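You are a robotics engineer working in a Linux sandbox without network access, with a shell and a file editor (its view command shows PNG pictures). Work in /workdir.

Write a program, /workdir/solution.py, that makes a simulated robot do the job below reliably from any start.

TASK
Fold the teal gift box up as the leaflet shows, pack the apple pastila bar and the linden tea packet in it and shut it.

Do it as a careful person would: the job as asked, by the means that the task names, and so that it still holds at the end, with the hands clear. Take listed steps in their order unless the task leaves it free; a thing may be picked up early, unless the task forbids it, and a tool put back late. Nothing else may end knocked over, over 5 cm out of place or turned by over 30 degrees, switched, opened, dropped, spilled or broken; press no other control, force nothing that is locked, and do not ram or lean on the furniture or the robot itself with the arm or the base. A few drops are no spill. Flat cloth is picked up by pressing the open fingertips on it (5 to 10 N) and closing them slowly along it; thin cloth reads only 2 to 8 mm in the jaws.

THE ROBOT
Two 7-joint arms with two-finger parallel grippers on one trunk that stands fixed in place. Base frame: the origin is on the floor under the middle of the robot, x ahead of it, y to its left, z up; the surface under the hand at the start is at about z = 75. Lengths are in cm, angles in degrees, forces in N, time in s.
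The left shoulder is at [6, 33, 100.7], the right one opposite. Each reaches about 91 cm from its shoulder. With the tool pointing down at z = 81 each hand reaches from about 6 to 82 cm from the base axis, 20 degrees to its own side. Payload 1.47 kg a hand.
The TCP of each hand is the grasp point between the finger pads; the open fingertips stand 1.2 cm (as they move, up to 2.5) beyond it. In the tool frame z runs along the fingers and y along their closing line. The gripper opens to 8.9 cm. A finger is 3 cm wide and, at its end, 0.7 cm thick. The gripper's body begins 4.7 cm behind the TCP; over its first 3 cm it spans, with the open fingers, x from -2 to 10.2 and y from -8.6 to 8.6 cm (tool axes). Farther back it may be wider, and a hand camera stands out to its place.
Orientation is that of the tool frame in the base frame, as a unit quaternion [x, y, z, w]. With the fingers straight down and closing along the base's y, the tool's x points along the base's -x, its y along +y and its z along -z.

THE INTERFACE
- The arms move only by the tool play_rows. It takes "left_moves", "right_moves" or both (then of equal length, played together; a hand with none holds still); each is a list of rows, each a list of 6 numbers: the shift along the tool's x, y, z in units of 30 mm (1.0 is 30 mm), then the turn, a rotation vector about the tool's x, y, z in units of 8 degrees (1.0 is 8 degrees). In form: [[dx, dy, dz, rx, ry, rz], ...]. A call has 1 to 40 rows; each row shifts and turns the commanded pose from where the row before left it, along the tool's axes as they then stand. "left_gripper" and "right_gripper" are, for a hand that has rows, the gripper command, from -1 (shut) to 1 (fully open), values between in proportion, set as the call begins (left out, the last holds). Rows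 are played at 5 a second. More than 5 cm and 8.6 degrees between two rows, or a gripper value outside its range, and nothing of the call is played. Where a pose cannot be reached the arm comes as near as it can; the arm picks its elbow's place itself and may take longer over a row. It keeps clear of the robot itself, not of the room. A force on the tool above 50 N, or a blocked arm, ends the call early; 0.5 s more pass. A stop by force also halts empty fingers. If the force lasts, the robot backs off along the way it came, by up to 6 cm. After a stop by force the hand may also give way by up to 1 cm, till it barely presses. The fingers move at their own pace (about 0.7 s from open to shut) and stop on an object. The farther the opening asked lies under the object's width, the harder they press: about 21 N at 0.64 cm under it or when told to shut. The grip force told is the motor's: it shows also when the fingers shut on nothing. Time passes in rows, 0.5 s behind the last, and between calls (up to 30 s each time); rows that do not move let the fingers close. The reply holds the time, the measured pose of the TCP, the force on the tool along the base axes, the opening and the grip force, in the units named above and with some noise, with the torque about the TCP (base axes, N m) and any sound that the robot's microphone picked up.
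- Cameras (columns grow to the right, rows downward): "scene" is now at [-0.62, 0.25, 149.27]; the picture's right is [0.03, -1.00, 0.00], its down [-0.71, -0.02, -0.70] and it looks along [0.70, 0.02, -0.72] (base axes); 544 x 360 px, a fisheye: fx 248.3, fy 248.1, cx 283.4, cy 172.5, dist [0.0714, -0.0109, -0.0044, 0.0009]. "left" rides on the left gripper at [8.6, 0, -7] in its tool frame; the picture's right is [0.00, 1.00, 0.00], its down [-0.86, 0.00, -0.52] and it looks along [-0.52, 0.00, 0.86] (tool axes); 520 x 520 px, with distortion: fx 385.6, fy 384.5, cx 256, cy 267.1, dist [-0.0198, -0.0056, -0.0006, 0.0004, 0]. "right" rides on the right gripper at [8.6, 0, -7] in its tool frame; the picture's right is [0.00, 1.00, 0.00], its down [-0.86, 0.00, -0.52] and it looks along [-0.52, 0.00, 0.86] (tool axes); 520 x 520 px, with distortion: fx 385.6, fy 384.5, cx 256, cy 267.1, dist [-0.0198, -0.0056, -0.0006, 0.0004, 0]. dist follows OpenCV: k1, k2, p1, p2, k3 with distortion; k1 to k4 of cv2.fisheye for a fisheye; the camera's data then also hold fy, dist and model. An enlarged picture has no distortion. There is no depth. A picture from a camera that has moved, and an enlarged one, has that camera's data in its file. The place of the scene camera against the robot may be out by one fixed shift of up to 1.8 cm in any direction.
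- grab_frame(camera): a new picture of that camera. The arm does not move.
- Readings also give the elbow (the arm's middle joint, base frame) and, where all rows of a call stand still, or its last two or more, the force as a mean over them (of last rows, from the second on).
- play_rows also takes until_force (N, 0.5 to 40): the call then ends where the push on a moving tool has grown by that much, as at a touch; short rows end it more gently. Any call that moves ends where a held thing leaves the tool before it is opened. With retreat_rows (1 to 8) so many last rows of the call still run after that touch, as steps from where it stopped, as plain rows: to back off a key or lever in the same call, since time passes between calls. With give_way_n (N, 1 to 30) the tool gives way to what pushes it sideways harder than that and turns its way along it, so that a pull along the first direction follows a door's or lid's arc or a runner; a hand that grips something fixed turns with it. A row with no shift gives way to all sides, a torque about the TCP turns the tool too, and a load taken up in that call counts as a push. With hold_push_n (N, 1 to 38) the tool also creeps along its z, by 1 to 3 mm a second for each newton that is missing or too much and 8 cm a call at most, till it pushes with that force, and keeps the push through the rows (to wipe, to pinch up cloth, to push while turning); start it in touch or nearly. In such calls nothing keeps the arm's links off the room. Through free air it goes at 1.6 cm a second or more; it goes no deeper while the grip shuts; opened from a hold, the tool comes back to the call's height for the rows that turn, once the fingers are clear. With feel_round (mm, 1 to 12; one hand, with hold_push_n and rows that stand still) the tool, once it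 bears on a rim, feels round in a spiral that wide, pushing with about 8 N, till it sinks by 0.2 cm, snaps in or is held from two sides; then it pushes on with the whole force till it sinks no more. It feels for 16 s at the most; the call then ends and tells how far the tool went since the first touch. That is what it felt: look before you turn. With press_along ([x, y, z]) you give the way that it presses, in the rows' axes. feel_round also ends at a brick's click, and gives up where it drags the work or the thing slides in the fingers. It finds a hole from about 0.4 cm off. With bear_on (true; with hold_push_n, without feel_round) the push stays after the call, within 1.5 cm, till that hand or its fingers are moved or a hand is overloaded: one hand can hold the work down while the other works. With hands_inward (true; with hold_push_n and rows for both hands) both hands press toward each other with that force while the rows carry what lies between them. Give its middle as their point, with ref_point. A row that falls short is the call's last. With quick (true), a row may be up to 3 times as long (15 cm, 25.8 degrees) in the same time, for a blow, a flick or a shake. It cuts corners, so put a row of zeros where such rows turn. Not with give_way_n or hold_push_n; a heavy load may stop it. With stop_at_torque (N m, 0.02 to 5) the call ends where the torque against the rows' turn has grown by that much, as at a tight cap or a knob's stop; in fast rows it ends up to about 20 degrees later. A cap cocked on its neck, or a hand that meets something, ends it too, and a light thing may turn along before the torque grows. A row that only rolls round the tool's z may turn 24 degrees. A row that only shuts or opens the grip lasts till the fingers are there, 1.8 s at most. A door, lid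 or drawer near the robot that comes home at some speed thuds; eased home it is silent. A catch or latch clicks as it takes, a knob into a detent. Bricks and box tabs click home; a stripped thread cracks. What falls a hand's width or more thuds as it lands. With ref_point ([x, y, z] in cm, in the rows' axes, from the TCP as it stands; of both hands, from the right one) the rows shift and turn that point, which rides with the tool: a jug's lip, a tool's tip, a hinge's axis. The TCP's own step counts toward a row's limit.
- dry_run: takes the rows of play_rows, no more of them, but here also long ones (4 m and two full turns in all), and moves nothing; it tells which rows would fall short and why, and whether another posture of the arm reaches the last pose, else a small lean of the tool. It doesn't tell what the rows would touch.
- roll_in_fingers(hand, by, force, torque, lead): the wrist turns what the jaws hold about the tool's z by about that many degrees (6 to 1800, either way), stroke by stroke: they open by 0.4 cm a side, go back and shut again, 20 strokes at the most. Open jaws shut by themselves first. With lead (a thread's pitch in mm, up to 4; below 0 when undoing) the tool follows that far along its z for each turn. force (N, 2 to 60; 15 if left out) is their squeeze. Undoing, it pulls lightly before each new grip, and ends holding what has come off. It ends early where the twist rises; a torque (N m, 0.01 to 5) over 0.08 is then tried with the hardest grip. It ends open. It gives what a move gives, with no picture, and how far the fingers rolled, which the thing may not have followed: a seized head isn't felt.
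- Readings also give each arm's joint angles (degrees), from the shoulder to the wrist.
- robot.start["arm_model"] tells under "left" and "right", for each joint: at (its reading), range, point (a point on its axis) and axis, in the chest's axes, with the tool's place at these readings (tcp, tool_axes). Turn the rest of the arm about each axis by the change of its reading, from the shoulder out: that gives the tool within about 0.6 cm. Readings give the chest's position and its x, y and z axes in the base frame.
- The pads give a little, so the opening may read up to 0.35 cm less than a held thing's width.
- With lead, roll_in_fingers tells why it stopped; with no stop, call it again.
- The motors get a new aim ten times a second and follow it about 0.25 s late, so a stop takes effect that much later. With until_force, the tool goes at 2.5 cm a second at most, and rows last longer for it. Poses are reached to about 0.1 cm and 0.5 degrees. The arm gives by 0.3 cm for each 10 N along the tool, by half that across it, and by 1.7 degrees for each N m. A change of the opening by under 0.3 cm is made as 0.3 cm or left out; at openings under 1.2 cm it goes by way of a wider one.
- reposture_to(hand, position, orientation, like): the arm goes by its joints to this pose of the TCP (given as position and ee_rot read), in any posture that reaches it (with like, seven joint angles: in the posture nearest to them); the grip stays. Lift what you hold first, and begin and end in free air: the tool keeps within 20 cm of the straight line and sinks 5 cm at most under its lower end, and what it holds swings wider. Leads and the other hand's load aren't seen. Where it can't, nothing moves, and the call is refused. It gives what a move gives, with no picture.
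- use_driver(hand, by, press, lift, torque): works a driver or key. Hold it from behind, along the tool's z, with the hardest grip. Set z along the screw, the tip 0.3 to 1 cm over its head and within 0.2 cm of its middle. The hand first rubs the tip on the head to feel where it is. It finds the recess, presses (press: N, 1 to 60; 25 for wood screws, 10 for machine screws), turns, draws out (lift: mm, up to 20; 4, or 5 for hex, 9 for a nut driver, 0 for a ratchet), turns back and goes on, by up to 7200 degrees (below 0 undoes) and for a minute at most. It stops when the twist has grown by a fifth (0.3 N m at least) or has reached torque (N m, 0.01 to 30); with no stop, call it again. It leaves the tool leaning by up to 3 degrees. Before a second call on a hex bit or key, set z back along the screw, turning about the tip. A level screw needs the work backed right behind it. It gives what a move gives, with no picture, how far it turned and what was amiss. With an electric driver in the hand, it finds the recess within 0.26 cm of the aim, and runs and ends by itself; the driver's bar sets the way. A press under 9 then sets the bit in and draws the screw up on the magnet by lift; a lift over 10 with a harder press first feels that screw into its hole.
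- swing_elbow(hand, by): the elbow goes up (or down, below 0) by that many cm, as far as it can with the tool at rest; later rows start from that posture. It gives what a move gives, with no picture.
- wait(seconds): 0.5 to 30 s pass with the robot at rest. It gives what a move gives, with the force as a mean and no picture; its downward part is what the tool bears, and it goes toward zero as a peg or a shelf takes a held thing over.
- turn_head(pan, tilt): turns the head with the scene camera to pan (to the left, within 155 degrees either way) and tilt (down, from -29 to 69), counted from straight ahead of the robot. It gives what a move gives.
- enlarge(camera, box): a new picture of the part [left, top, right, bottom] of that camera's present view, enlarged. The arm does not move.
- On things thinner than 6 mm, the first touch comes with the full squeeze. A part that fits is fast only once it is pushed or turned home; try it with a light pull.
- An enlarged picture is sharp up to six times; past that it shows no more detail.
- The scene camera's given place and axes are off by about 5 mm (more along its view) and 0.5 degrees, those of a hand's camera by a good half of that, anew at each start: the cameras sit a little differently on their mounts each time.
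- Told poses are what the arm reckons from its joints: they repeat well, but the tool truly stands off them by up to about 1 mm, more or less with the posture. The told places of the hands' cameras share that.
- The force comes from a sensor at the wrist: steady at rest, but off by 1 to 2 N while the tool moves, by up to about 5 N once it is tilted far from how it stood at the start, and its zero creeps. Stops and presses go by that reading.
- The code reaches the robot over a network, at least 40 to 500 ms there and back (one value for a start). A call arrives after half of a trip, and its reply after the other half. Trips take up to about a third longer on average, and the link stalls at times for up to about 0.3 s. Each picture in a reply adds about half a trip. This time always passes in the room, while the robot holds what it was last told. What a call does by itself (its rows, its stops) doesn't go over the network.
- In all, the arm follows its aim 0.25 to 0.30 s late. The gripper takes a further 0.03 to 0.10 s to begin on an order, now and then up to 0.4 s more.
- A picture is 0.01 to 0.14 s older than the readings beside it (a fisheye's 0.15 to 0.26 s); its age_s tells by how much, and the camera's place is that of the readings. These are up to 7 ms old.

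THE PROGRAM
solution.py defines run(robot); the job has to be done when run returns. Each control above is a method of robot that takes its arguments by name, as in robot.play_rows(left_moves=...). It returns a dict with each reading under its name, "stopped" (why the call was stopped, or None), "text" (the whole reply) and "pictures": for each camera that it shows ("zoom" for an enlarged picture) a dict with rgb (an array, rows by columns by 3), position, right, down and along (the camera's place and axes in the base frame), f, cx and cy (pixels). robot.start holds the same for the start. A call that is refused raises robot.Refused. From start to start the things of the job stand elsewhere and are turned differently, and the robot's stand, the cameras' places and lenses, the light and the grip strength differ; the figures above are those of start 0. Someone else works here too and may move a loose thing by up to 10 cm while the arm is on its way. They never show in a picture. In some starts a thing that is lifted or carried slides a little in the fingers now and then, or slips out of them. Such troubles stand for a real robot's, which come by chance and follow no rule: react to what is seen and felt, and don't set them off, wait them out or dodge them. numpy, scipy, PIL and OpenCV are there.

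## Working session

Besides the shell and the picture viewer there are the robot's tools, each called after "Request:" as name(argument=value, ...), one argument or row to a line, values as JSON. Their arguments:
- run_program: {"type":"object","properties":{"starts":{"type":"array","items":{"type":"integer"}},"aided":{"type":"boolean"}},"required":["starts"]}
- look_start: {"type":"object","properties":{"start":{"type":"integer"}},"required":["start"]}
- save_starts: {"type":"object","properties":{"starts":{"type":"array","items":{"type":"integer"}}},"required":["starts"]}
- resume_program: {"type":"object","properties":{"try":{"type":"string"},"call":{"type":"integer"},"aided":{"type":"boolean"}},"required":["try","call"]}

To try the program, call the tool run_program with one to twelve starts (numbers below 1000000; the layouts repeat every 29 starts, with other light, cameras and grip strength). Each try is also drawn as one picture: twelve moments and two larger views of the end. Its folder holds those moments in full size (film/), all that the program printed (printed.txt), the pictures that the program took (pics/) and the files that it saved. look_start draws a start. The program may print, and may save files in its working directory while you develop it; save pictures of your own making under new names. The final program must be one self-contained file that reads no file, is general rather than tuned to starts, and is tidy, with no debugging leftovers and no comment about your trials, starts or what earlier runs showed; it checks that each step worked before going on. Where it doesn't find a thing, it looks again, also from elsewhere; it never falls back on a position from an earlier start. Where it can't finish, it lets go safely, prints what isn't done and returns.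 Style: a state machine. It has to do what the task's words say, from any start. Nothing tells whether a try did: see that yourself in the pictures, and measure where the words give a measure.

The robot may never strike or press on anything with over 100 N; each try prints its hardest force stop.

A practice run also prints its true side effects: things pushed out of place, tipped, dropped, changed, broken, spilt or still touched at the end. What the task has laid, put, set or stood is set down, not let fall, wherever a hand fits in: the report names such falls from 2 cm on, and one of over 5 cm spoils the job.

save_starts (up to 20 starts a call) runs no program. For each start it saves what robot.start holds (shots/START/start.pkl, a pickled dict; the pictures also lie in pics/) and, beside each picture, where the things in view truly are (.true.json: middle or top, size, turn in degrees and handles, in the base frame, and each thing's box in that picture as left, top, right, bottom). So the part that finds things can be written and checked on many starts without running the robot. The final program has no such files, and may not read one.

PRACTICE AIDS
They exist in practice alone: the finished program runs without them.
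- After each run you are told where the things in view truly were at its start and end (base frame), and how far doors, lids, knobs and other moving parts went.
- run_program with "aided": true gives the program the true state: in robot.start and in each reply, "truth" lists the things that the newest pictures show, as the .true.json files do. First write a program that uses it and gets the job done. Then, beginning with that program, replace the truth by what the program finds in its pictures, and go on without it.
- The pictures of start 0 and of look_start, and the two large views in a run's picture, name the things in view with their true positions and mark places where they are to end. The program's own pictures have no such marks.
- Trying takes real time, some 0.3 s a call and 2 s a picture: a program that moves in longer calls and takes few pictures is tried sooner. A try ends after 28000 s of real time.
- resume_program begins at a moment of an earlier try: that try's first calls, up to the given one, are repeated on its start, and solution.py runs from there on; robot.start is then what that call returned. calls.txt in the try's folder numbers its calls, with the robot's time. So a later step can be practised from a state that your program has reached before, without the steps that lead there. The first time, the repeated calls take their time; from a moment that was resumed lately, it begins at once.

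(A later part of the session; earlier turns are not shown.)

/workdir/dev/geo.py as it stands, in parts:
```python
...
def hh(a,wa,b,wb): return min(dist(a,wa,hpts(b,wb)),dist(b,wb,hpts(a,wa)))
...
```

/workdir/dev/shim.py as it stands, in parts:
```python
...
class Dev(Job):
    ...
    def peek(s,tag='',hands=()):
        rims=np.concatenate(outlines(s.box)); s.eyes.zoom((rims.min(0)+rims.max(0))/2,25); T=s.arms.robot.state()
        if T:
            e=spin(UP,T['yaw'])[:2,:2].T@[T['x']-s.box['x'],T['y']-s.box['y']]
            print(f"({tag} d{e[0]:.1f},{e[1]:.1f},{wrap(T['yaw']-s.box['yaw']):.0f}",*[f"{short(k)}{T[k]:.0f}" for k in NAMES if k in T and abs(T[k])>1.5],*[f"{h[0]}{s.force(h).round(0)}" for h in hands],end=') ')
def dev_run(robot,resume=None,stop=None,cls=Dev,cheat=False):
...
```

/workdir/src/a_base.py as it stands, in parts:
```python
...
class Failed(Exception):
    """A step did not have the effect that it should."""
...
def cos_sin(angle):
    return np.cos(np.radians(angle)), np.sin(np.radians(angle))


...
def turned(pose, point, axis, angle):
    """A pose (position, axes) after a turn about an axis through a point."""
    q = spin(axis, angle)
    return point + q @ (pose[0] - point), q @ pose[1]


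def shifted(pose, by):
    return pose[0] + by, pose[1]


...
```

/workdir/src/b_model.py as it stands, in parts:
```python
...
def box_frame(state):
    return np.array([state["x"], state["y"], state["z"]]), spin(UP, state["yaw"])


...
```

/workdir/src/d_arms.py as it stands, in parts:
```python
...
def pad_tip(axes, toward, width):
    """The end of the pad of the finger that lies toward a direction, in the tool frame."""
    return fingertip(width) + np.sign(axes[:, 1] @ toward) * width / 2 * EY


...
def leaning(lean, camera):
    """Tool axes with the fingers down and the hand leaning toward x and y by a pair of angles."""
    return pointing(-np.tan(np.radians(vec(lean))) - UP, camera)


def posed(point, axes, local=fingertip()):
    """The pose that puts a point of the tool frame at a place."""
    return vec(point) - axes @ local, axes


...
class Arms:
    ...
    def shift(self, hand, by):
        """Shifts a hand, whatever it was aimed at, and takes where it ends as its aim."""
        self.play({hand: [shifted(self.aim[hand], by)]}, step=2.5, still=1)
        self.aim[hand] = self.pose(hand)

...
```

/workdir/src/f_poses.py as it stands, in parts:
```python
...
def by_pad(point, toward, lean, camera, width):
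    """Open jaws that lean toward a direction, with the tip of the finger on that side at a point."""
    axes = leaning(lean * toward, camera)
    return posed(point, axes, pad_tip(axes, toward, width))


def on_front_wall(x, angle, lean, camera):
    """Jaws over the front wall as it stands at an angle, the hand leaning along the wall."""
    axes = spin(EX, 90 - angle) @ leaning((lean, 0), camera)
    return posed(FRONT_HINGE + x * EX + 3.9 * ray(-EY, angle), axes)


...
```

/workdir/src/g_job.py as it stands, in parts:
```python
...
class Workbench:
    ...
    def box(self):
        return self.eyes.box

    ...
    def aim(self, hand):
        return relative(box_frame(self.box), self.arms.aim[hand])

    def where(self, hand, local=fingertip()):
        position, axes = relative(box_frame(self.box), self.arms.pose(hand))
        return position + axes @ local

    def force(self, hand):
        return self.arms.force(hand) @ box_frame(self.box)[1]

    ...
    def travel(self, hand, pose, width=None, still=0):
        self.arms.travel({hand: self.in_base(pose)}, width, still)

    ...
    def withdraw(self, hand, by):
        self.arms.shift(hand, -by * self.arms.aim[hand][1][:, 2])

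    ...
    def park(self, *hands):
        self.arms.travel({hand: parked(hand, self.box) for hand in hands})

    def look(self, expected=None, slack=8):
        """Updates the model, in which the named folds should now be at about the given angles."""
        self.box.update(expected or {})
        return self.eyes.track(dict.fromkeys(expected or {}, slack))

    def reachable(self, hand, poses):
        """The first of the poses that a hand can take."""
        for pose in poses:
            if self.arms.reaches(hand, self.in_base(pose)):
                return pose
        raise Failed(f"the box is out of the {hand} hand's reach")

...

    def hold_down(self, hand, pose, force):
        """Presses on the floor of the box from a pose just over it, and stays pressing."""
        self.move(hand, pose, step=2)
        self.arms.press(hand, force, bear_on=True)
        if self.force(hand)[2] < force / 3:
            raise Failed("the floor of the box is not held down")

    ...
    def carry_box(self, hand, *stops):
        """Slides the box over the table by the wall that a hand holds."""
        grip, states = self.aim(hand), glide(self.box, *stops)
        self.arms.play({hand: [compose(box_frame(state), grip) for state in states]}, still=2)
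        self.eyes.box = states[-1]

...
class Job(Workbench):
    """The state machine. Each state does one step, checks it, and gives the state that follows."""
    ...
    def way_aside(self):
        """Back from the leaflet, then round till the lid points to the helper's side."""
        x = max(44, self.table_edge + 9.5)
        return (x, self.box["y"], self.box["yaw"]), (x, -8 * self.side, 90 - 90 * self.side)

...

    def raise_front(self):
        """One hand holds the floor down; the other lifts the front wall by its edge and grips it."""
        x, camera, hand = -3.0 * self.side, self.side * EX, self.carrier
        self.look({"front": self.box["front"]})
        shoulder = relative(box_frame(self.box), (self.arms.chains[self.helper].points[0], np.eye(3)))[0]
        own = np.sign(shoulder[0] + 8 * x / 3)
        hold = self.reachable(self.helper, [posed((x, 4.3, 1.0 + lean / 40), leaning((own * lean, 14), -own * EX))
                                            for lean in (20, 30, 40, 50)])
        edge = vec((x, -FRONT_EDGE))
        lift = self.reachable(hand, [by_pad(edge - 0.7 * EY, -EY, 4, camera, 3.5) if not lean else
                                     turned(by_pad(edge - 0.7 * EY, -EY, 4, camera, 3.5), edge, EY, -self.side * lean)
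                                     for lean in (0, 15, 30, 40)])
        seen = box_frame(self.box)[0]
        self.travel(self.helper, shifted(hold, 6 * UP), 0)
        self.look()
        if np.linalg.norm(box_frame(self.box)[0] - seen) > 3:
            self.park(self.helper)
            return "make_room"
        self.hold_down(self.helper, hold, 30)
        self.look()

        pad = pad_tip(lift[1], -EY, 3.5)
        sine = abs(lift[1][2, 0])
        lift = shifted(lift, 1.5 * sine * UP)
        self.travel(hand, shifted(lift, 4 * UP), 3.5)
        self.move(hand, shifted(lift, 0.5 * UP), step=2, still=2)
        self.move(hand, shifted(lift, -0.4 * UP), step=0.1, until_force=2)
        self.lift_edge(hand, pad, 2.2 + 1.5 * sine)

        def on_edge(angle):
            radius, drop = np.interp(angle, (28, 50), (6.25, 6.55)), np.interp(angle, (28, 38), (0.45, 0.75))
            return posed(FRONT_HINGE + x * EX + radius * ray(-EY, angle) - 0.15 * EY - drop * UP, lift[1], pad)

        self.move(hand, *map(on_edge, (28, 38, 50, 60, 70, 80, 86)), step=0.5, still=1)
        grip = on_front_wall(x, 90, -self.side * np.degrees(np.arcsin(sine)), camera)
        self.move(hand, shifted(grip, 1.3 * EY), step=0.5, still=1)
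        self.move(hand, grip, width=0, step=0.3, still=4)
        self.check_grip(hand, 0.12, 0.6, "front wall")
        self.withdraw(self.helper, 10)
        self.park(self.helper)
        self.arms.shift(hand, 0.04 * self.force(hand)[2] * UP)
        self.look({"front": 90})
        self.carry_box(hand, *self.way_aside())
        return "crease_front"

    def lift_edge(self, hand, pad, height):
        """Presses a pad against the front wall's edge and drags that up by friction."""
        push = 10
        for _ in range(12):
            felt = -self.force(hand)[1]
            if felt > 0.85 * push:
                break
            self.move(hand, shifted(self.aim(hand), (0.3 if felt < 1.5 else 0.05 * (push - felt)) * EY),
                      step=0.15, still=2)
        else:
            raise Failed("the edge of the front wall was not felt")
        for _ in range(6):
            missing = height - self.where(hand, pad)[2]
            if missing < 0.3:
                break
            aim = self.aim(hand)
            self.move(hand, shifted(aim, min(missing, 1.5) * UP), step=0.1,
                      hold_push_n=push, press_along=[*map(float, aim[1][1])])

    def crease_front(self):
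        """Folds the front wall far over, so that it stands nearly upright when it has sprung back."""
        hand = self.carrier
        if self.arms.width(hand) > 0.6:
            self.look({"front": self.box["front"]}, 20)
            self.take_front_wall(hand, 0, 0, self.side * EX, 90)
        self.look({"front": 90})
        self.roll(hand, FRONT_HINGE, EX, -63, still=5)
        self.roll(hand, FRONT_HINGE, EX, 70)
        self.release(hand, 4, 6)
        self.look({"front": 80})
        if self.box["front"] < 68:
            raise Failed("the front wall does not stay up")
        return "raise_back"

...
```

Request:
run_program(
  starts=[5],
  aided=true,
)

```text
start 5: the program ran to its end; ended at 130 s after 68 calls; force stops 0; side effects: none; picture: runs/060_start5/film.png
truly, at the start (base frame, cm): teal gift box middle [49.0, -1.4, 75.1], turned -69.0 degrees; apple pastila bar middle [53.2, 32.0, 75.9], turned -88.0 degrees; teal gift box inside top [49.4, -1.3, 75.3], turned -69.0 degrees; linden tea packet middle [51.8, -35.9, 75.9], turned 99.0 degrees; teal gift box right front ear middle [45.1, -14.6, 75.1], turned to -0.0 degrees (shut 90.0, open 0.0); teal gift box right inner wall middle [55.9, -19.0, 75.1], turned to 0.0 degrees (shut 90.0, open 0.0); teal gift box right wall top middle [54.7, -15.8, 75.1], turned to 0.0 degrees (shut 90.0, open 0.0); teal gift box right outer wall middle [53.4, -12.6, 75.1], turned to -0.0 degrees (shut 90.0, open 0.0); teal gift box left inner wall middle [42.1, 16.2, 75.1], turned to 0.0 degrees (shut 90.0, open 0.0); teal gift box left wall top middle [43.3, 13.0, 75.1], turned to 0.0 degrees (shut 90.0, open 0.0); teal gift box left outer wall middle [44.6, 9.8, 75.1], turned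 to -0.0 degrees (shut 90.0, open 0.0); teal gift box front wall middle [41.1, -4.5, 75.1], turned to 0.0 degrees (shut 90.0, open 0.0); teal gift box left back ear middle [52.9, 11.8, 75.1], turned to 0.0 degrees (shut 90.0, open 0.0); teal gift box left front ear middle [37.2, 5.7, 75.1], turned to -0.0 degrees (shut 90.0, open 0.0); teal gift box right back ear middle [60.8, -8.4, 75.1], turned to 0.0 degrees (shut 90.0, open 0.0); teal gift box left lid wing middle [61.1, 14.1, 75.1], turned to 0.0 degrees (shut 90.0, open 0.0)
truly, at the end (base frame, cm): teal gift box middle [49.6, -1.3, 75.2], turned -69.0 degrees; apple pastila bar middle [60.9, 31.7, 75.9], turned -88.0 degrees; teal gift box inside top [50.0, -1.2, 75.3], turned -69.0 degrees; linden tea packet middle [59.1, -38.8, 75.9], turned 99.0 degrees; scrap tray middle [48.5, 64.5, 76.4], turned -90.0 degrees; teal gift box left inner wall middle [42.8, 16.3, 75.2], turned to -0.0 degrees (shut 90.0, open 0.0); teal gift box right front ear middle [45.7, -14.5, 75.2], turned to 0.0 degrees (shut 90.0, open 0.0); teal gift box left wall top middle [44.0, 13.1, 75.2], turned to 0.0 degrees (shut 90.0, open 0.0)
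truly, parts that move: teal gift box right front ear turns from 90 (shut) to 0 (open) degrees: -0 at the start, -0 to -0 on the way, 0 at the end; teal gift box right inner wall turns from 90 (shut) to 0 (open) degrees: 0 at the start, 0 to 0 on the way, 0 at the end; teal gift box right wall top turns from 90 (shut) to 0 (open) degrees: 0 at the start, 0 to 0 on the way, 0 at the end; teal gift box right outer wall turns from 90 (shut) to 0 (open) degrees: -0 at the start, -0 to -0 on the way, -0 at the end; teal gift box left inner wall turns from 90 (shut) to 0 (open) degrees: 0 at the start, 0 to 0 on the way, -0 at the end; teal gift box left wall top turns from 90 (shut) to 0 (open) degrees: 0 at the start, 0 to 0 on the way, 0 at the end; teal gift box left outer wall turns from 90 (shut) to 0 (open) degrees: -0 at the start, -0 to -0 on the way, 0 at the end; teal gift box front wall turns from 90 (shut) to 0 (open) degrees: 0 at the start, 0 to 0 on the way, 0 at the end

#0 survey t0: 
#13 make_room t24: w5.17 w5.17 w3.99 w3.99 
#38 raise_front t66: <39 a0.98 e0.05,-0.00,0.5> <41 a0.94 e0.09,-0.01,0.1> <44 a0.95 e0.05,0.01,0.1> [55 stop: stopped in row 6 (right hand): the held thing left the tool; the comma] w0.0 Trouble in raising the front wall: the right hand does not hold the front wall.
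[63 stop: stopped in row 3 (left hand): the held thing left the tool; the comman] Not done: raising the front wall, creasing the front wall, raising the back wall, turning the box, folding the ears in, rolling the side walls over into their slots, packing, folding the lid's wings, shutting the lid.
real 306s
30.894632086032935 [np.float64(0.42), np.float64(0.14), np.float64(0.12), np.float64(-0.04), np.float64(0.02), np.float64(-0.06)] 74.9572522625371
```

View /workdir/runs/060_start5/film.png

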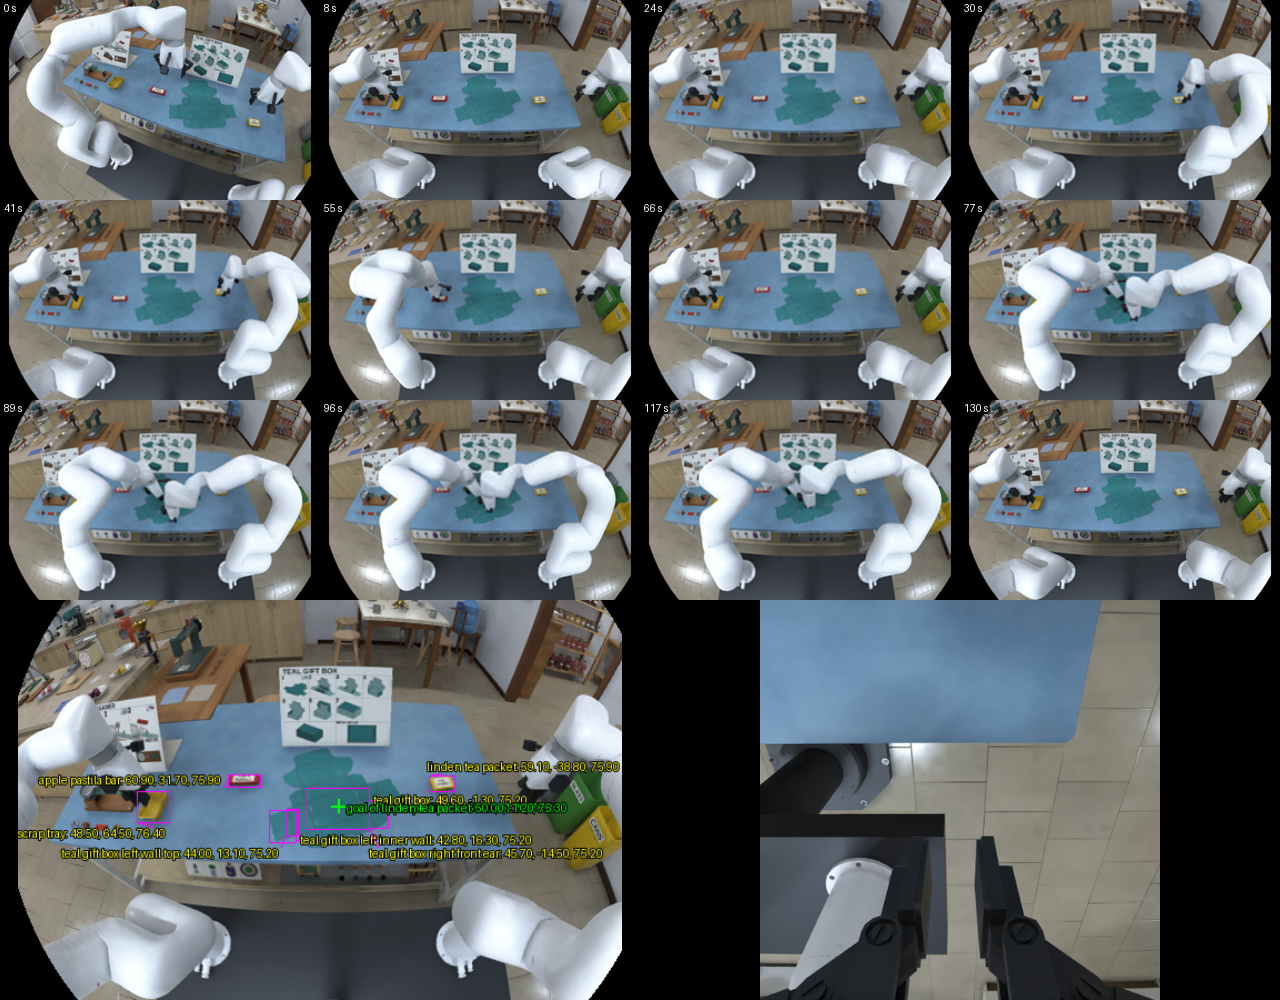

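```bash
cd /workdir; sed -n 38,68p runs/060_start5/calls.txt | tr '\n' ';'
```

```text
38 66.5 s play_rows;39 66.6 s enlarge;40 70.0 s play_rows;41 70.1 s enlarge;42 71.7 s play_rows;43 73.8 s play_rows;44 73.8 s enlarge;45 77.5 s play_rows;46 78.9 s play_rows;47 80.6 s play_rows;48 82.0 s play_rows;49 83.5 s play_rows;50 84.9 s play_rows;51 86.4 s play_rows;52 87.8 s play_rows;53 89.3 s play_rows;54 91.1 s play_rows;55 92.8 s play_rows;56 96.5 s play_rows;57 98.3 s play_rows;58 99.8 s play_rows;59 106.2 s play_rows;60 108.1 s play_rows;61 110.6 s play_rows;62 116.8 s play_rows;63 118.2 s play_rows;64 119.7 s play_rows;65 122.9 s play_rows;66 124.6 s play_rows;67 126.2 s play_rows;68 129.7 s play_rows;
```

```bash
cd /workdir; cat > solution.py <<'E'
import sys; sys.path.insert(0,'/workdir/dev')
from shim import *
class D(Dev):
    def lift_edge(s,hand,pad,height):
        s.loud=pad; print('touch',s.where(hand,pad)); super().lift_edge(hand,pad,height); raise Stop
    loud=None
    def move(s,hand,*way,**o):
        r=super().move(hand,*way,**o)
        if s.loud is not None:
            print(s.where(hand,s.loud),s.force(hand).round(1),s.force(s.helper).round(1),s.where(s.helper))
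            if 'hold_push_n' in o: s.peek(); print()
        return r
def run(robot):
    Job.TRIES=1
    j=dev_run(robot,'060_start5/job_038*',cls=D)
E
```

```text
(no output)
```

Request:
resume_program(
  try="runs/060_start5",
  call=38,
  aided=true,
)

```text
start 5: the program ran to its end; ended at 115 s after 28 calls; force stops 0; side effects: none; picture: runs/061_start5/film.png
truly, at the start (base frame, cm): teal gift box middle [49.0, -1.4, 75.1], turned -69.0 degrees; apple pastila bar middle [53.2, 32.0, 75.9], turned -88.0 degrees; teal gift box inside top [49.4, -1.3, 75.3], turned -69.0 degrees; linden tea packet middle [51.8, -35.9, 75.9], turned 99.0 degrees; teal gift box right front ear middle [45.1, -14.6, 75.1], turned to -0.0 degrees (shut 90.0, open 0.0); teal gift box right inner wall middle [55.9, -19.0, 75.1], turned to 0.0 degrees (shut 90.0, open 0.0); teal gift box right wall top middle [54.7, -15.8, 75.1], turned to 0.0 degrees (shut 90.0, open 0.0); teal gift box right outer wall middle [53.4, -12.6, 75.1], turned to -0.0 degrees (shut 90.0, open 0.0); teal gift box left inner wall middle [42.1, 16.2, 75.1], turned to 0.0 degrees (shut 90.0, open 0.0); teal gift box left wall top middle [43.3, 13.0, 75.1], turned to 0.0 degrees (shut 90.0, open 0.0); teal gift box left outer wall middle [44.6, 9.8, 75.1], turned to -0.0 degrees (shut 90.0, open 0.0); teal gift box front wall middle [41.1, -4.5, 75.1], turned to 0.0 degrees (shut 90.0, open 0.0); teal gift box left back ear middle [52.9, 11.8, 75.1], turned to 0.0 degrees (shut 90.0, open 0.0); teal gift box left front ear middle [37.2, 5.7, 75.1], turned to -0.0 degrees (shut 90.0, open 0.0); teal gift box right back ear middle [60.8, -8.4, 75.1], turned to 0.0 degrees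 (shut 90.0, open 0.0); teal gift box left lid wing middle [61.1, 14.1, 75.1], turned to 0.0 degrees (shut 90.0, open 0.0)
truly, at the end (base frame, cm): teal gift box middle [49.3, -1.5, 75.2], turned -69.0 degrees; apple pastila bar middle [60.9, 31.7, 75.9], turned -88.0 degrees; teal gift box inside top [49.7, -1.3, 75.3], turned -69.0 degrees; linden tea packet middle [59.1, -38.8, 75.9], turned 99.0 degrees; scrap tray middle [48.5, 64.5, 76.4], turned -90.0 degrees; teal gift box left inner wall middle [42.5, 16.2, 75.2], turned to -0.0 degrees (shut 90.0, open 0.0); teal gift box right front ear middle [45.5, -14.6, 75.2], turned to 0.0 degrees (shut 90.0, open 0.0)
truly, parts that move: teal gift box right front ear turns from 90 (shut) to 0 (open) degrees: -0 at the start, -0 to -0 on the way, 0 at the end; teal gift box right inner wall turns from 90 (shut) to 0 (open) degrees: 0 at the start, 0 to 0 on the way, -0 at the end; teal gift box right wall top turns from 90 (shut) to 0 (open) degrees: 0 at the start, 0 to 0 on the way, -0 at the end; teal gift box right outer wall turns from 90 (shut) to 0 (open) degrees: -0 at the start, -0 to -0 on the way, 0 at the end; teal gift box left inner wall turns from 90 (shut) to 0 (open) degrees: 0 at the start, 0 to 0 on the way, -0 at the end; teal gift box left wall top turns from 90 (shut) to 0 (open) degrees: 0 at the start, 0 to 0 on the way, -0 at the end; teal gift box left outer wall turns from 90 (shut) to 0 (open) degrees: -0 at the start, -0 to -0 on the way, 0 at the end; teal gift box front wall turns from 90 (shut) to 0 (open) degrees: 0 at the start, 0 to 0 on the way, -0 at the end

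#38 raise_front t66: <39 a0.98 e0.05,-0.00,0.5> <41 a0.95 e0.08,-0.01,0.1> <44 a0.94 e0.06,-0.01,0.1> touch [ -2.95 -12.54   0.16]
[ -2.87 -12.27   0.19] [-0.1 -0.1  0.3] [-7.5 -7.6 29.6] [-2.9   4.38  0.78]
[ -2.87 -11.94   0.17] [-0.2 -0.2  0.3] [-7.4 -7.5 29.5] [-2.89  4.4   0.78]
[ -2.88 -11.65   0.13] [-0.5 -1.1  2. ] [-6.9 -6.5 28.9] [-2.89  4.4   0.78]
[ -2.86 -11.29   0.36] [ 0.9 -3.2  5.9] [-6.7 -6.3 28.7] [-2.89  4.4   0.78]
[ -2.89 -11.06   0.36] [ 0.3 -3.3  5.8] [-6.5 -6.2 28.6] [-2.88  4.41  0.78]
[ -2.95 -10.73   0.37] [-0.  -4.2  7.5] [-6.4 -6.1 28.5] [-2.9   4.43  0.78]
[ -2.96 -10.45   0.38] [ 0.2 -4.8  8.1] [-6.3 -6.  28.4] [-2.89  4.43  0.78]
[ -2.99 -10.2    0.37] [ 0.2 -4.4  7.8] [-6.3 -5.9 28.4] [-2.89  4.43  0.78]
[-3.   -9.99  0.39] [-0.3 -4.7  8.2] [-6.2 -5.8 28.3] [-2.88  4.43  0.78]
[-2.99 -9.73  0.35] [-0.7 -4.1  7.3] [-7.1 -6.6 29.8] [-2.88  4.44  0.78]
[-2.98 -9.38  0.36] [-0.8 -4.3  7.6] [-7.3 -6.9 30.4] [-2.88  4.44  0.78]
[-2.97 -9.11  0.36] [-0.4 -4.7  8.2] [-7.2 -6.8 30.3] [-2.88  4.45  0.78]
Trouble in raising the front wall: the edge of the front wall was not felt.
[61 stop: stopped in row 3 (left hand): the held thing left the tool; the comman] Not done: raising the front wall, creasing the front wall, raising the back wall, turning the box, folding the ears in, rolling the side walls over into their slots, packing, folding the lid's wings, shutting the lid.
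real 120s
```

```bash
cd /workdir; python3 - <<'E'
s=open('src/g_job.py').read()
s=s.replace('''        self.move(hand, shifted(lift, -0.4 * UP), step=0.1, until_force=2)
        self.lift_edge''','''        self.lift_edge''')
s=s.replace('''        push = 10
        for _ in range(12):
            felt = -self.force(hand)[1]
            if felt > 0.85 * push:
                break
            self.move(hand, shifted(self.aim(hand), (0.3 if felt < 1.5 else 0.05 * (push - felt)) * EY),
                      step=0.15, still=2)
        else:
            raise Failed("the edge of the front wall was not felt")
''','''        push = 10
        self.feel(hand, -UP, 4, 0.2, "the table")
        self.feel(hand, EY, push, 0.4, "the edge of the front wall")
''')
s=s.replace('''    def hold_down(self''','''    def feel(self, hand, direction, force, stride, thing):
        """Steps along a direction till the hand pushes that way with about a force."""
        for _ in range(8):
            felt = -self.force(hand) @ direction
            if felt > 0.8 * force:
                return
            step = stride if felt < 0.4 * force else 0.05 * (force - felt)
            self.move(hand, shifted(self.aim(hand), step * direction), step=0.2, still=2)
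        raise Failed(f"{thing} was not felt")

    def hold_down(self''')
s=s.replace("self.move(hand, shifted(lift, 0.5 * UP), step=2, still=2)","self.move(hand, shifted(lift, 0.4 * UP), step=2, still=2)")
open('src/g_job.py','w').write(s)
E
cat > solution.py <<'E'
import sys; sys.path.insert(0,'/workdir/dev')
from shim import *
class D(Dev):
    def lift_edge(s,hand,pad,height):
        s.loud=pad; print('touch',s.where(hand,pad)); super().lift_edge(hand,pad,height)
    loud=None
    def check_grip(s,*a): s.loud=None; super().check_grip(*a)
    def move(s,hand,*way,**o):
        r=super().move(hand,*way,**o)
        if s.loud is not None:
            print(s.where(hand,s.loud),s.force(hand).round(1),s.force(s.helper).round(1))
            if 'hold_push_n' in o: s.peek(); print()
        return r
def run(robot):
    Job.TRIES=1
    j=dev_run(robot,'060_start5/job_038*',cls=D,stop='fold_ears')
E
nproc; free -g | head -2
```

```text
2
               total        used        free      shared  buff/cache   available
Mem:               3           0           3           0           0           3
```

Request:
resume_program(
  try="runs/060_start5",
  call=38,
  aided=true,
)

```text
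start 5: the program ran to its end; ended at 124 s after 30 calls; force stops 0; side effects: none; picture: runs/062_start5/film.png
truly, at the start (base frame, cm): teal gift box middle [49.0, -1.4, 75.1], turned -69.0 degrees; apple pastila bar middle [53.2, 32.0, 75.9], turned -88.0 degrees; teal gift box inside top [49.4, -1.3, 75.3], turned -69.0 degrees; linden tea packet middle [51.8, -35.9, 75.9], turned 99.0 degrees; teal gift box right front ear middle [45.1, -14.6, 75.1], turned to -0.0 degrees (shut 90.0, open 0.0); teal gift box right inner wall middle [55.9, -19.0, 75.1], turned to 0.0 degrees (shut 90.0, open 0.0); teal gift box right wall top middle [54.7, -15.8, 75.1], turned to 0.0 degrees (shut 90.0, open 0.0); teal gift box right outer wall middle [53.4, -12.6, 75.1], turned to -0.0 degrees (shut 90.0, open 0.0); teal gift box left inner wall middle [42.1, 16.2, 75.1], turned to 0.0 degrees (shut 90.0, open 0.0); teal gift box left wall top middle [43.3, 13.0, 75.1], turned to 0.0 degrees (shut 90.0, open 0.0); teal gift box left outer wall middle [44.6, 9.8, 75.1], turned to -0.0 degrees (shut 90.0, open 0.0); teal gift box front wall middle [41.1, -4.5, 75.1], turned to 0.0 degrees (shut 90.0, open 0.0); teal gift box left back ear middle [52.9, 11.8, 75.1], turned to 0.0 degrees (shut 90.0, open 0.0); teal gift box left front ear middle [37.2, 5.7, 75.1], turned to -0.0 degrees (shut 90.0, open 0.0); teal gift box right back ear middle [60.8, -8.4, 75.1], turned to 0.0 degrees (shut 90.0, open 0.0); teal gift box left lid wing middle [61.1, 14.1, 75.1], turned to 0.0 degrees (shut 90.0, open 0.0)
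truly, at the end (base frame, cm): teal gift box middle [49.7, -1.3, 75.2], turned -69.0 degrees; apple pastila bar middle [60.9, 31.7, 75.9], turned -88.0 degrees; teal gift box inside top [50.1, -1.1, 75.3], turned -69.0 degrees; linden tea packet middle [59.1, -38.8, 75.9], turned 99.0 degrees; scrap tray middle [48.5, 64.5, 76.4], turned -90.0 degrees; teal gift box left inner wall middle [42.8, 16.3, 75.2], turned to -0.0 degrees (shut 90.0, open 0.0); teal gift box right front ear middle [45.8, -14.5, 75.2], turned to -0.0 degrees (shut 90.0, open 0.0); teal gift box left wall top middle [44.1, 13.1, 75.2], turned to -0.0 degrees (shut 90.0, open 0.0)
truly, parts that move: teal gift box right front ear turns from 90 (shut) to 0 (open) degrees: -0 at the start, -0 to -0 on the way, -0 at the end; teal gift box right inner wall turns from 90 (shut) to 0 (open) degrees: 0 at the start, 0 to 0 on the way, -0 at the end; teal gift box right wall top turns from 90 (shut) to 0 (open) degrees: 0 at the start, 0 to 0 on the way, 0 at the end; teal gift box right outer wall turns from 90 (shut) to 0 (open) degrees: -0 at the start, -0 to 0.3 on the way, 0.3 at the end; teal gift box left inner wall turns from 90 (shut) to 0 (open) degrees: 0 at the start, 0 to 0 on the way, -0 at the end; teal gift box left wall top turns from 90 (shut) to 0 (open) degrees: 0 at the start, 0 to 0 on the way, -0 at the end; teal gift box left outer wall turns from 90 (shut) to 0 (open) degrees: -0 at the start, -0 to 0.4 on the way, 0.4 at the end; teal gift box front wall turns from 90 (shut) to 0 (open) degrees: 0 at the start, 0 to 13.3 on the way, 0.1 at the end

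#38 raise_front t66: <39 a0.98 e0.05,-0.00,0.5> <41 a0.94 e0.09,-0.01,0.1> <44 a0.95 e0.06,0.01,0.1> touch [ -3.02 -12.59   0.3 ]
[ -2.98 -12.54   0.13] [-0.1 -0.1  0.5] [-7.8 -5.9 29.1]
[ -2.97 -12.5    0.1 ] [ 1.2 -1.4  6.5] [-7.7 -5.7 29. ]
[ -3.01 -12.21   0.11] [ 0.4 -2.8  5.2] [-7.6 -5.6 28.9]
[ -3.04 -11.84   0.09] [-0.2 -3.6  6.2] [-7.5 -5.4 28.8]
[ -3.01 -11.58   0.11] [ 0.8 -5.8  7. ] [-7.4 -5.3 28.7]
[ -3.02 -11.54   0.11] [ 1.9 -9.5  9.4] [-7.  -4.9 28.2]
[53 stop: stopped in row 8 (right hand): the held thing left the tool; the comma] [ -2.94 -11.34   0.25] [ 0.  -1.   0.2] [-5.5 -2.7 28.7]
( d0.0,0.3,-0) 
[ -2.89 -10.91   1.56] [ 0.3 -8.7 -0.7] [-5.  -0.6 28.7]
( d0.1,0.5,-0 F12) 
[ -2.92 -10.78   2.12] [ 2.1 -9.1 -0.9] [-4.8 -0.2 28.9]
( d0.1,0.5,-0 F13 B2) 
[-3.05 -5.46  6.29] [-0.2 -0.2  0.2] [-4.7  0.1 28.7]
[-2.99 -5.31  4.55] [ 1.1 -1.5  2.9] [-5.1  0.5 28.3]
[-3.   -6.53  4.44] [-0.3 -0.1  0.2] [-4.5  0.1 28.6]
w0.0 Trouble in raising the front wall: the right hand does not hold the front wall.
[63 stop: stopped in row 3 (left hand): the held thing left the tool; the comman] Not done: raising the front wall, creasing the front wall, raising the back wall, turning the box, folding the ears in, rolling the side walls over into their slots, packing, folding the lid's wings, shutting the lid.
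real 134s
```

```bash
cd /workdir; cat > /tmp/t4.py <<'E'
import sys; sys.path.insert(0,'/workdir/dev')
from shim import *
import geo
def F(x,ang):
    ax=leaning((0,-4),EX); pad=pad_tip(ax,-EY,3.5)
    if ang==0: return shifted(on_front_wall(x,90,0,EX),1.3*EY)
    return posed(FRONT_HINGE+x*EX+6.55*ray(-EY,ang)-.15*EY-.75*UP,ax,pad)
for camn,cam in(('x',EX),('y',EY)):
  for lean in((-20,14),(-30,14),(-30,5),(-35,10),(-40,0)):
    o=[]
    for kx,ky in((-3,4.3),(-3,2.5),(-3,1),(-5,2.5),(-5,1),(-5,0),(-6,0)):
        K=posed((kx,ky,.3+1.5*abs(leaning(lean,cam)[2,0])),leaning(lean,cam))
        o.append(min(geo.hh(K,0,F(-2,a),3.5) for a in(70,86,0)))
    print(camn,lean,np.round(o,1))
E
python3 /tmp/t4.py
```

```text
Traceback (most recent call last):
  File "/tmp/t4.py", line 14, in <module>
    print(camn,lean,np.round(o,1))
                    ~~~~~~~~^^^^^
numpy._core._exceptions._UFuncNoLoopError: ufunc 'multiply' did not contain a loop with signature matching types (dtype('<U32'), dtype('float64')) -> None
```

```bash
cd /workdir; sed -i 's/o.append(min(geo.hh(K,0,F(-2,a),3.5) for a in(70,86,0)))/o.append(min(geo.hh(K,0,F(-2,a),3.5) for a in(70,86,0))[0])/' /tmp/t4.py; python3 /tmp/t4.py
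```

```text
x (-20, 14) [ 1.2 -0.3 -1.4  0.1  0.  -0.8 -0.9]
x (-30, 14) [ 1.5  0.5  0.1  1.4  0.2 -0.8 -0.6]
x (-30, 5) [ 0.8  0.1 -1.   0.2 -1.3 -1.8 -1.8]
x (-35, 10) [ 1.6  0.8 -0.4  0.9 -0.3 -1.2 -1. ]
x (-40, 0) [ 1.1 -0.7 -2.1 -0.7 -1.7 -1.8 -1.1]
y (-20, 14) [ 2.3  0.6 -0.9  0.7 -0.6 -0.6  0.3]
y (-30, 14) [2.1 0.6 0.1 1.6 1.2 1.  2. ]
y (-30, 5) [ 0.5  0.2 -0.2  1.4  1.1  1.   1.9]
y (-35, 10) [1.4 1.  0.2 1.9 1.3 1.2 2.1]
y (-40, 0) [1.8 0.9 0.2 1.9 1.5 1.4 2.2]
```

```bash
cd /workdir; python3 - <<'E'
s=open('src/g_job.py').read()
a=s.index('    def raise_front(self):'); b=s.index('    def crease_front(self):')
s=s[:a]+'''    def raise_front(self):
        """One hand holds the floor down; the other lifts the front wall by its edge and grips it."""
        side, hand = self.side, self.carrier
        x, camera = -2.5 * side, side * EX
        self.look({"front": self.box["front"]})
        if cos_sin(self.box["yaw"])[1] > -0.3:
            holds = [posed((x, 0.5, 1.3), leaning((-side * lean, 45), camera)) for lean in (0, 30)]
        else:
            holds = [posed((-6 * side, 1.5, 1.3), leaning((-side * a, b), EY)) for a, b in ((30, 14), (40, 0), (50, 0))]
        hold = self.reachable(self.helper, holds)
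        seen = box_frame(self.box)[0]
        self.travel(self.helper, shifted(hold, 6 * UP), 0)
        self.look()
        if np.linalg.norm(box_frame(self.box)[0] - seen) > 3:
            self.park(self.helper)
            return "make_room"
        self.hold_down(self.helper, hold, 30)

        edge = vec((x, -FRONT_EDGE))
        upright = by_pad(edge - 0.7 * EY, -EY, 4, camera, 3.5)
        start = self.reachable(hand, [turned(upright, edge, EY, -side * lean) for lean in (0, 15, 30, 40)])
        axes, pad = start[1], pad_tip(start[1], -EY, 3.5)
        corner = 1.5 * abs(axes[2, 0])
        self.travel(hand, shifted(start, (corner + 4) * UP), 3.5)
        self.move(hand, shifted(start, (corner + 0.4) * UP), step=2, still=2)
        self.lift_edge(hand, pad + 1.5 * EX * (corner > 0.1) * -np.sign(axes[2, 0]))

        def on_edge(angle):
            radius, drop = np.interp(angle, (28, 50), (6.25, 6.55)), np.interp(angle, (28, 38), (0.45, 0.75))
            return posed(FRONT_HINGE + x * EX + radius * ray(-EY, angle) - 0.15 * EY + (corner - drop) * UP, axes, pad)

        self.move(hand, *map(on_edge, (28, 38, 50, 60, 70, 80, 86)), step=0.5, still=1)
        grip = on_front_wall(x, 90, -side * np.degrees(np.arcsin(corner / 1.5)), camera)
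        self.move(hand, shifted(grip, 1.1 * EY), step=0.5, still=1)
        self.move(hand, shifted(grip, -0.3 * EY), width=0, step=0.3, still=4)
        self.check_grip(hand, 0.12, 0.6, "front wall")
        self.withdraw(self.helper, 10)
        self.park(self.helper)
        self.arms.shift(hand, 0.04 * self.force(hand)[2] * UP)
        self.look({"front": 90})
        self.carry_box(hand, *self.way_aside())
        return "crease_front"

    def lift_edge(self, hand, pad):
        """Presses a pad against the front wall's edge and drags that up by friction."""
        push, height = 10, 2.2
        self.feel(hand, -UP, 4, 0.2, "the table")
        self.feel(hand, EY, push, 0.4, "the edge of the front wall")
        for _ in range(6):
            _, y, z = self.where(hand, pad)
            if z > height - 0.3:
                break
            aim = self.aim(hand)
            self.move(hand, shifted(aim, min(height - z, 1.5) * UP), step=0.1,
                      hold_push_n=push, press_along=[*map(float, aim[1][1])])
        slid = y + WALL_Y + np.sqrt((FRONT_EDGE - WALL_Y) ** 2 - z ** 2)
        if slid > 1.5 or -self.force(hand)[1] < push / 3:
            raise Failed("the front wall's edge slipped off the finger")
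        self.box.update(zip("xy", box_frame(self.box)[0] + slid * box_frame(self.box)[1][:, 1]))

'''+s[b:]
open('src/g_job.py','w').write(s)
E
sed -i 's/def lift_edge(s,hand,pad,height)/def lift_edge(s,hand,pad)/; s/super().lift_edge(hand,pad,height)/super().lift_edge(hand,pad)/' solution.py
```

```text
(no output)
```

Request:
resume_program(
  try="runs/060_start5",
  call=38,
  aided=true,
)

```text
start 5: the program ran to its end; ended at 122 s after 29 calls; force stops 0; side effects: none; picture: runs/063_start5/film.png
truly, at the start (base frame, cm): teal gift box middle [49.0, -1.4, 75.1], turned -69.0 degrees; apple pastila bar middle [53.2, 32.0, 75.9], turned -88.0 degrees; teal gift box inside top [49.4, -1.3, 75.3], turned -69.0 degrees; linden tea packet middle [51.8, -35.9, 75.9], turned 99.0 degrees; teal gift box right front ear middle [45.1, -14.6, 75.1], turned to -0.0 degrees (shut 90.0, open 0.0); teal gift box right inner wall middle [55.9, -19.0, 75.1], turned to 0.0 degrees (shut 90.0, open 0.0); teal gift box right wall top middle [54.7, -15.8, 75.1], turned to 0.0 degrees (shut 90.0, open 0.0); teal gift box right outer wall middle [53.4, -12.6, 75.1], turned to -0.0 degrees (shut 90.0, open 0.0); teal gift box left inner wall middle [42.1, 16.2, 75.1], turned to 0.0 degrees (shut 90.0, open 0.0); teal gift box left wall top middle [43.3, 13.0, 75.1], turned to 0.0 degrees (shut 90.0, open 0.0); teal gift box left outer wall middle [44.6, 9.8, 75.1], turned to -0.0 degrees (shut 90.0, open 0.0); teal gift box front wall middle [41.1, -4.5, 75.1], turned to 0.0 degrees (shut 90.0, open 0.0); teal gift box left back ear middle [52.9, 11.8, 75.1], turned to 0.0 degrees (shut 90.0, open 0.0); teal gift box left front ear middle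 [37.2, 5.7, 75.1], turned to -0.0 degrees (shut 90.0, open 0.0); teal gift box right back ear middle [60.8, -8.4, 75.1], turned to 0.0 degrees (shut 90.0, open 0.0); teal gift box left lid wing middle [61.1, 14.1, 75.1], turned to 0.0 degrees (shut 90.0, open 0.0)
truly, at the end (base frame, cm): teal gift box middle [49.7, -1.3, 75.1], turned -68.0 degrees; apple pastila bar middle [60.9, 31.7, 75.9], turned -88.0 degrees; teal gift box inside top [50.1, -1.2, 75.3], turned -68.0 degrees; linden tea packet middle [59.1, -38.8, 75.9], turned 99.0 degrees; scrap tray middle [48.5, 64.5, 76.4], turned -90.0 degrees; teal gift box left inner wall middle [42.7, 16.2, 75.2], turned to 0.0 degrees (shut 90.0, open 0.0); teal gift box right front ear middle [45.9, -14.5, 75.3], turned to 0.0 degrees (shut 90.0, open 0.0)
truly, parts that move: teal gift box right front ear turns from 90 (shut) to 0 (open) degrees: -0 at the start, -0 to -0 on the way, 0 at the end; teal gift box right inner wall turns from 90 (shut) to 0 (open) degrees: 0 at the start, 0 to 0 on the way, 0 at the end; teal gift box right wall top turns from 90 (shut) to 0 (open) degrees: 0 at the start, 0 to 0 on the way, 0 at the end; teal gift box right outer wall turns from 90 (shut) to 0 (open) degrees: -0 at the start, -0 to -0 on the way, 0 at the end; teal gift box left inner wall turns from 90 (shut) to 0 (open) degrees: 0 at the start, 0 to 0 on the way, 0 at the end; teal gift box left wall top turns from 90 (shut) to 0 (open) degrees: 0 at the start, 0 to 0 on the way, -0 at the end; teal gift box left outer wall turns from 90 (shut) to 0 (open) degrees: -0 at the start, -0 to -0 on the way, 0 at the end; teal gift box front wall turns from 90 (shut) to 0 (open) degrees: 0 at the start, 0 to 19.1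 on the way, 3.3 at the end

#38 raise_front t66: <39 a0.98 e0.05,-0.01,0.6> <41 a0.97 e0.08,-0.01,0.1> touch [ -2.41 -12.49   0.25]
[ -2.42 -12.47   0.12] [-0.2 -0.3  0.9] [-8.2 -7.2 29.1]
[ -2.42 -12.42   0.1 ] [ 0.5 -1.6  4.6] [-8.  -7.  28.9]
[ -2.45 -12.14   0.1 ] [ 1.  -3.2  6. ] [-7.9 -6.8 28.8]
[ -2.52 -11.75   0.08] [ 0.3 -3.4  6. ] [-7.7 -6.7 28.6]
[ -2.51 -11.42   0.12] [-0.1 -4.9  7.3] [-7.5 -6.6 28.5]
[ -2.49 -11.28   0.11] [ 0.9 -7.5  8.3] [-7.4 -5.8 28.9]
[ -2.47 -11.2    0.09] [ 1.1 -8.7  8.9] [-7.  -5.2 29.2]
[53 stop: stopped in row 7 (right hand): the held thing left the tool; the comma] [ -2.35 -11.05   0.2 ] [-0.1 -1.3  1.4] [-5.6 -3.3 28.4]
( d0.2,0.6,0) 
[ -2.33 -10.65   1.37] [ 1.9 -8.6 -0.9] [-4.5 -1.2 28.5]
( d0.3,0.7,0 F11) 
[ -2.29 -10.41   2.25] [ 1.9 -8.6 -0.7] [-4.3 -1.  28.4]
( d0.3,0.7,0 F19) 
[-2.58 -5.46  6.33] [-0.3 -0.1  0.2] [-4.1 -1.1 28.6]
[-2.66 -5.52  4.47] [-0.4 -0.1  0.4] [-4.2 -1.2 28.6]
[-2.56 -6.89  4.45] [-0.2 -0.1  0.2] [-4.1 -1.1 28.5]
w0.0 Trouble in raising the front wall: the right hand does not hold the front wall.
Not done: raising the front wall, creasing the front wall, raising the back wall, turning the box, folding the ears in, rolling the side walls over into their slots, packing, folding the lid's wings, shutting the lid.
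real 132s
```

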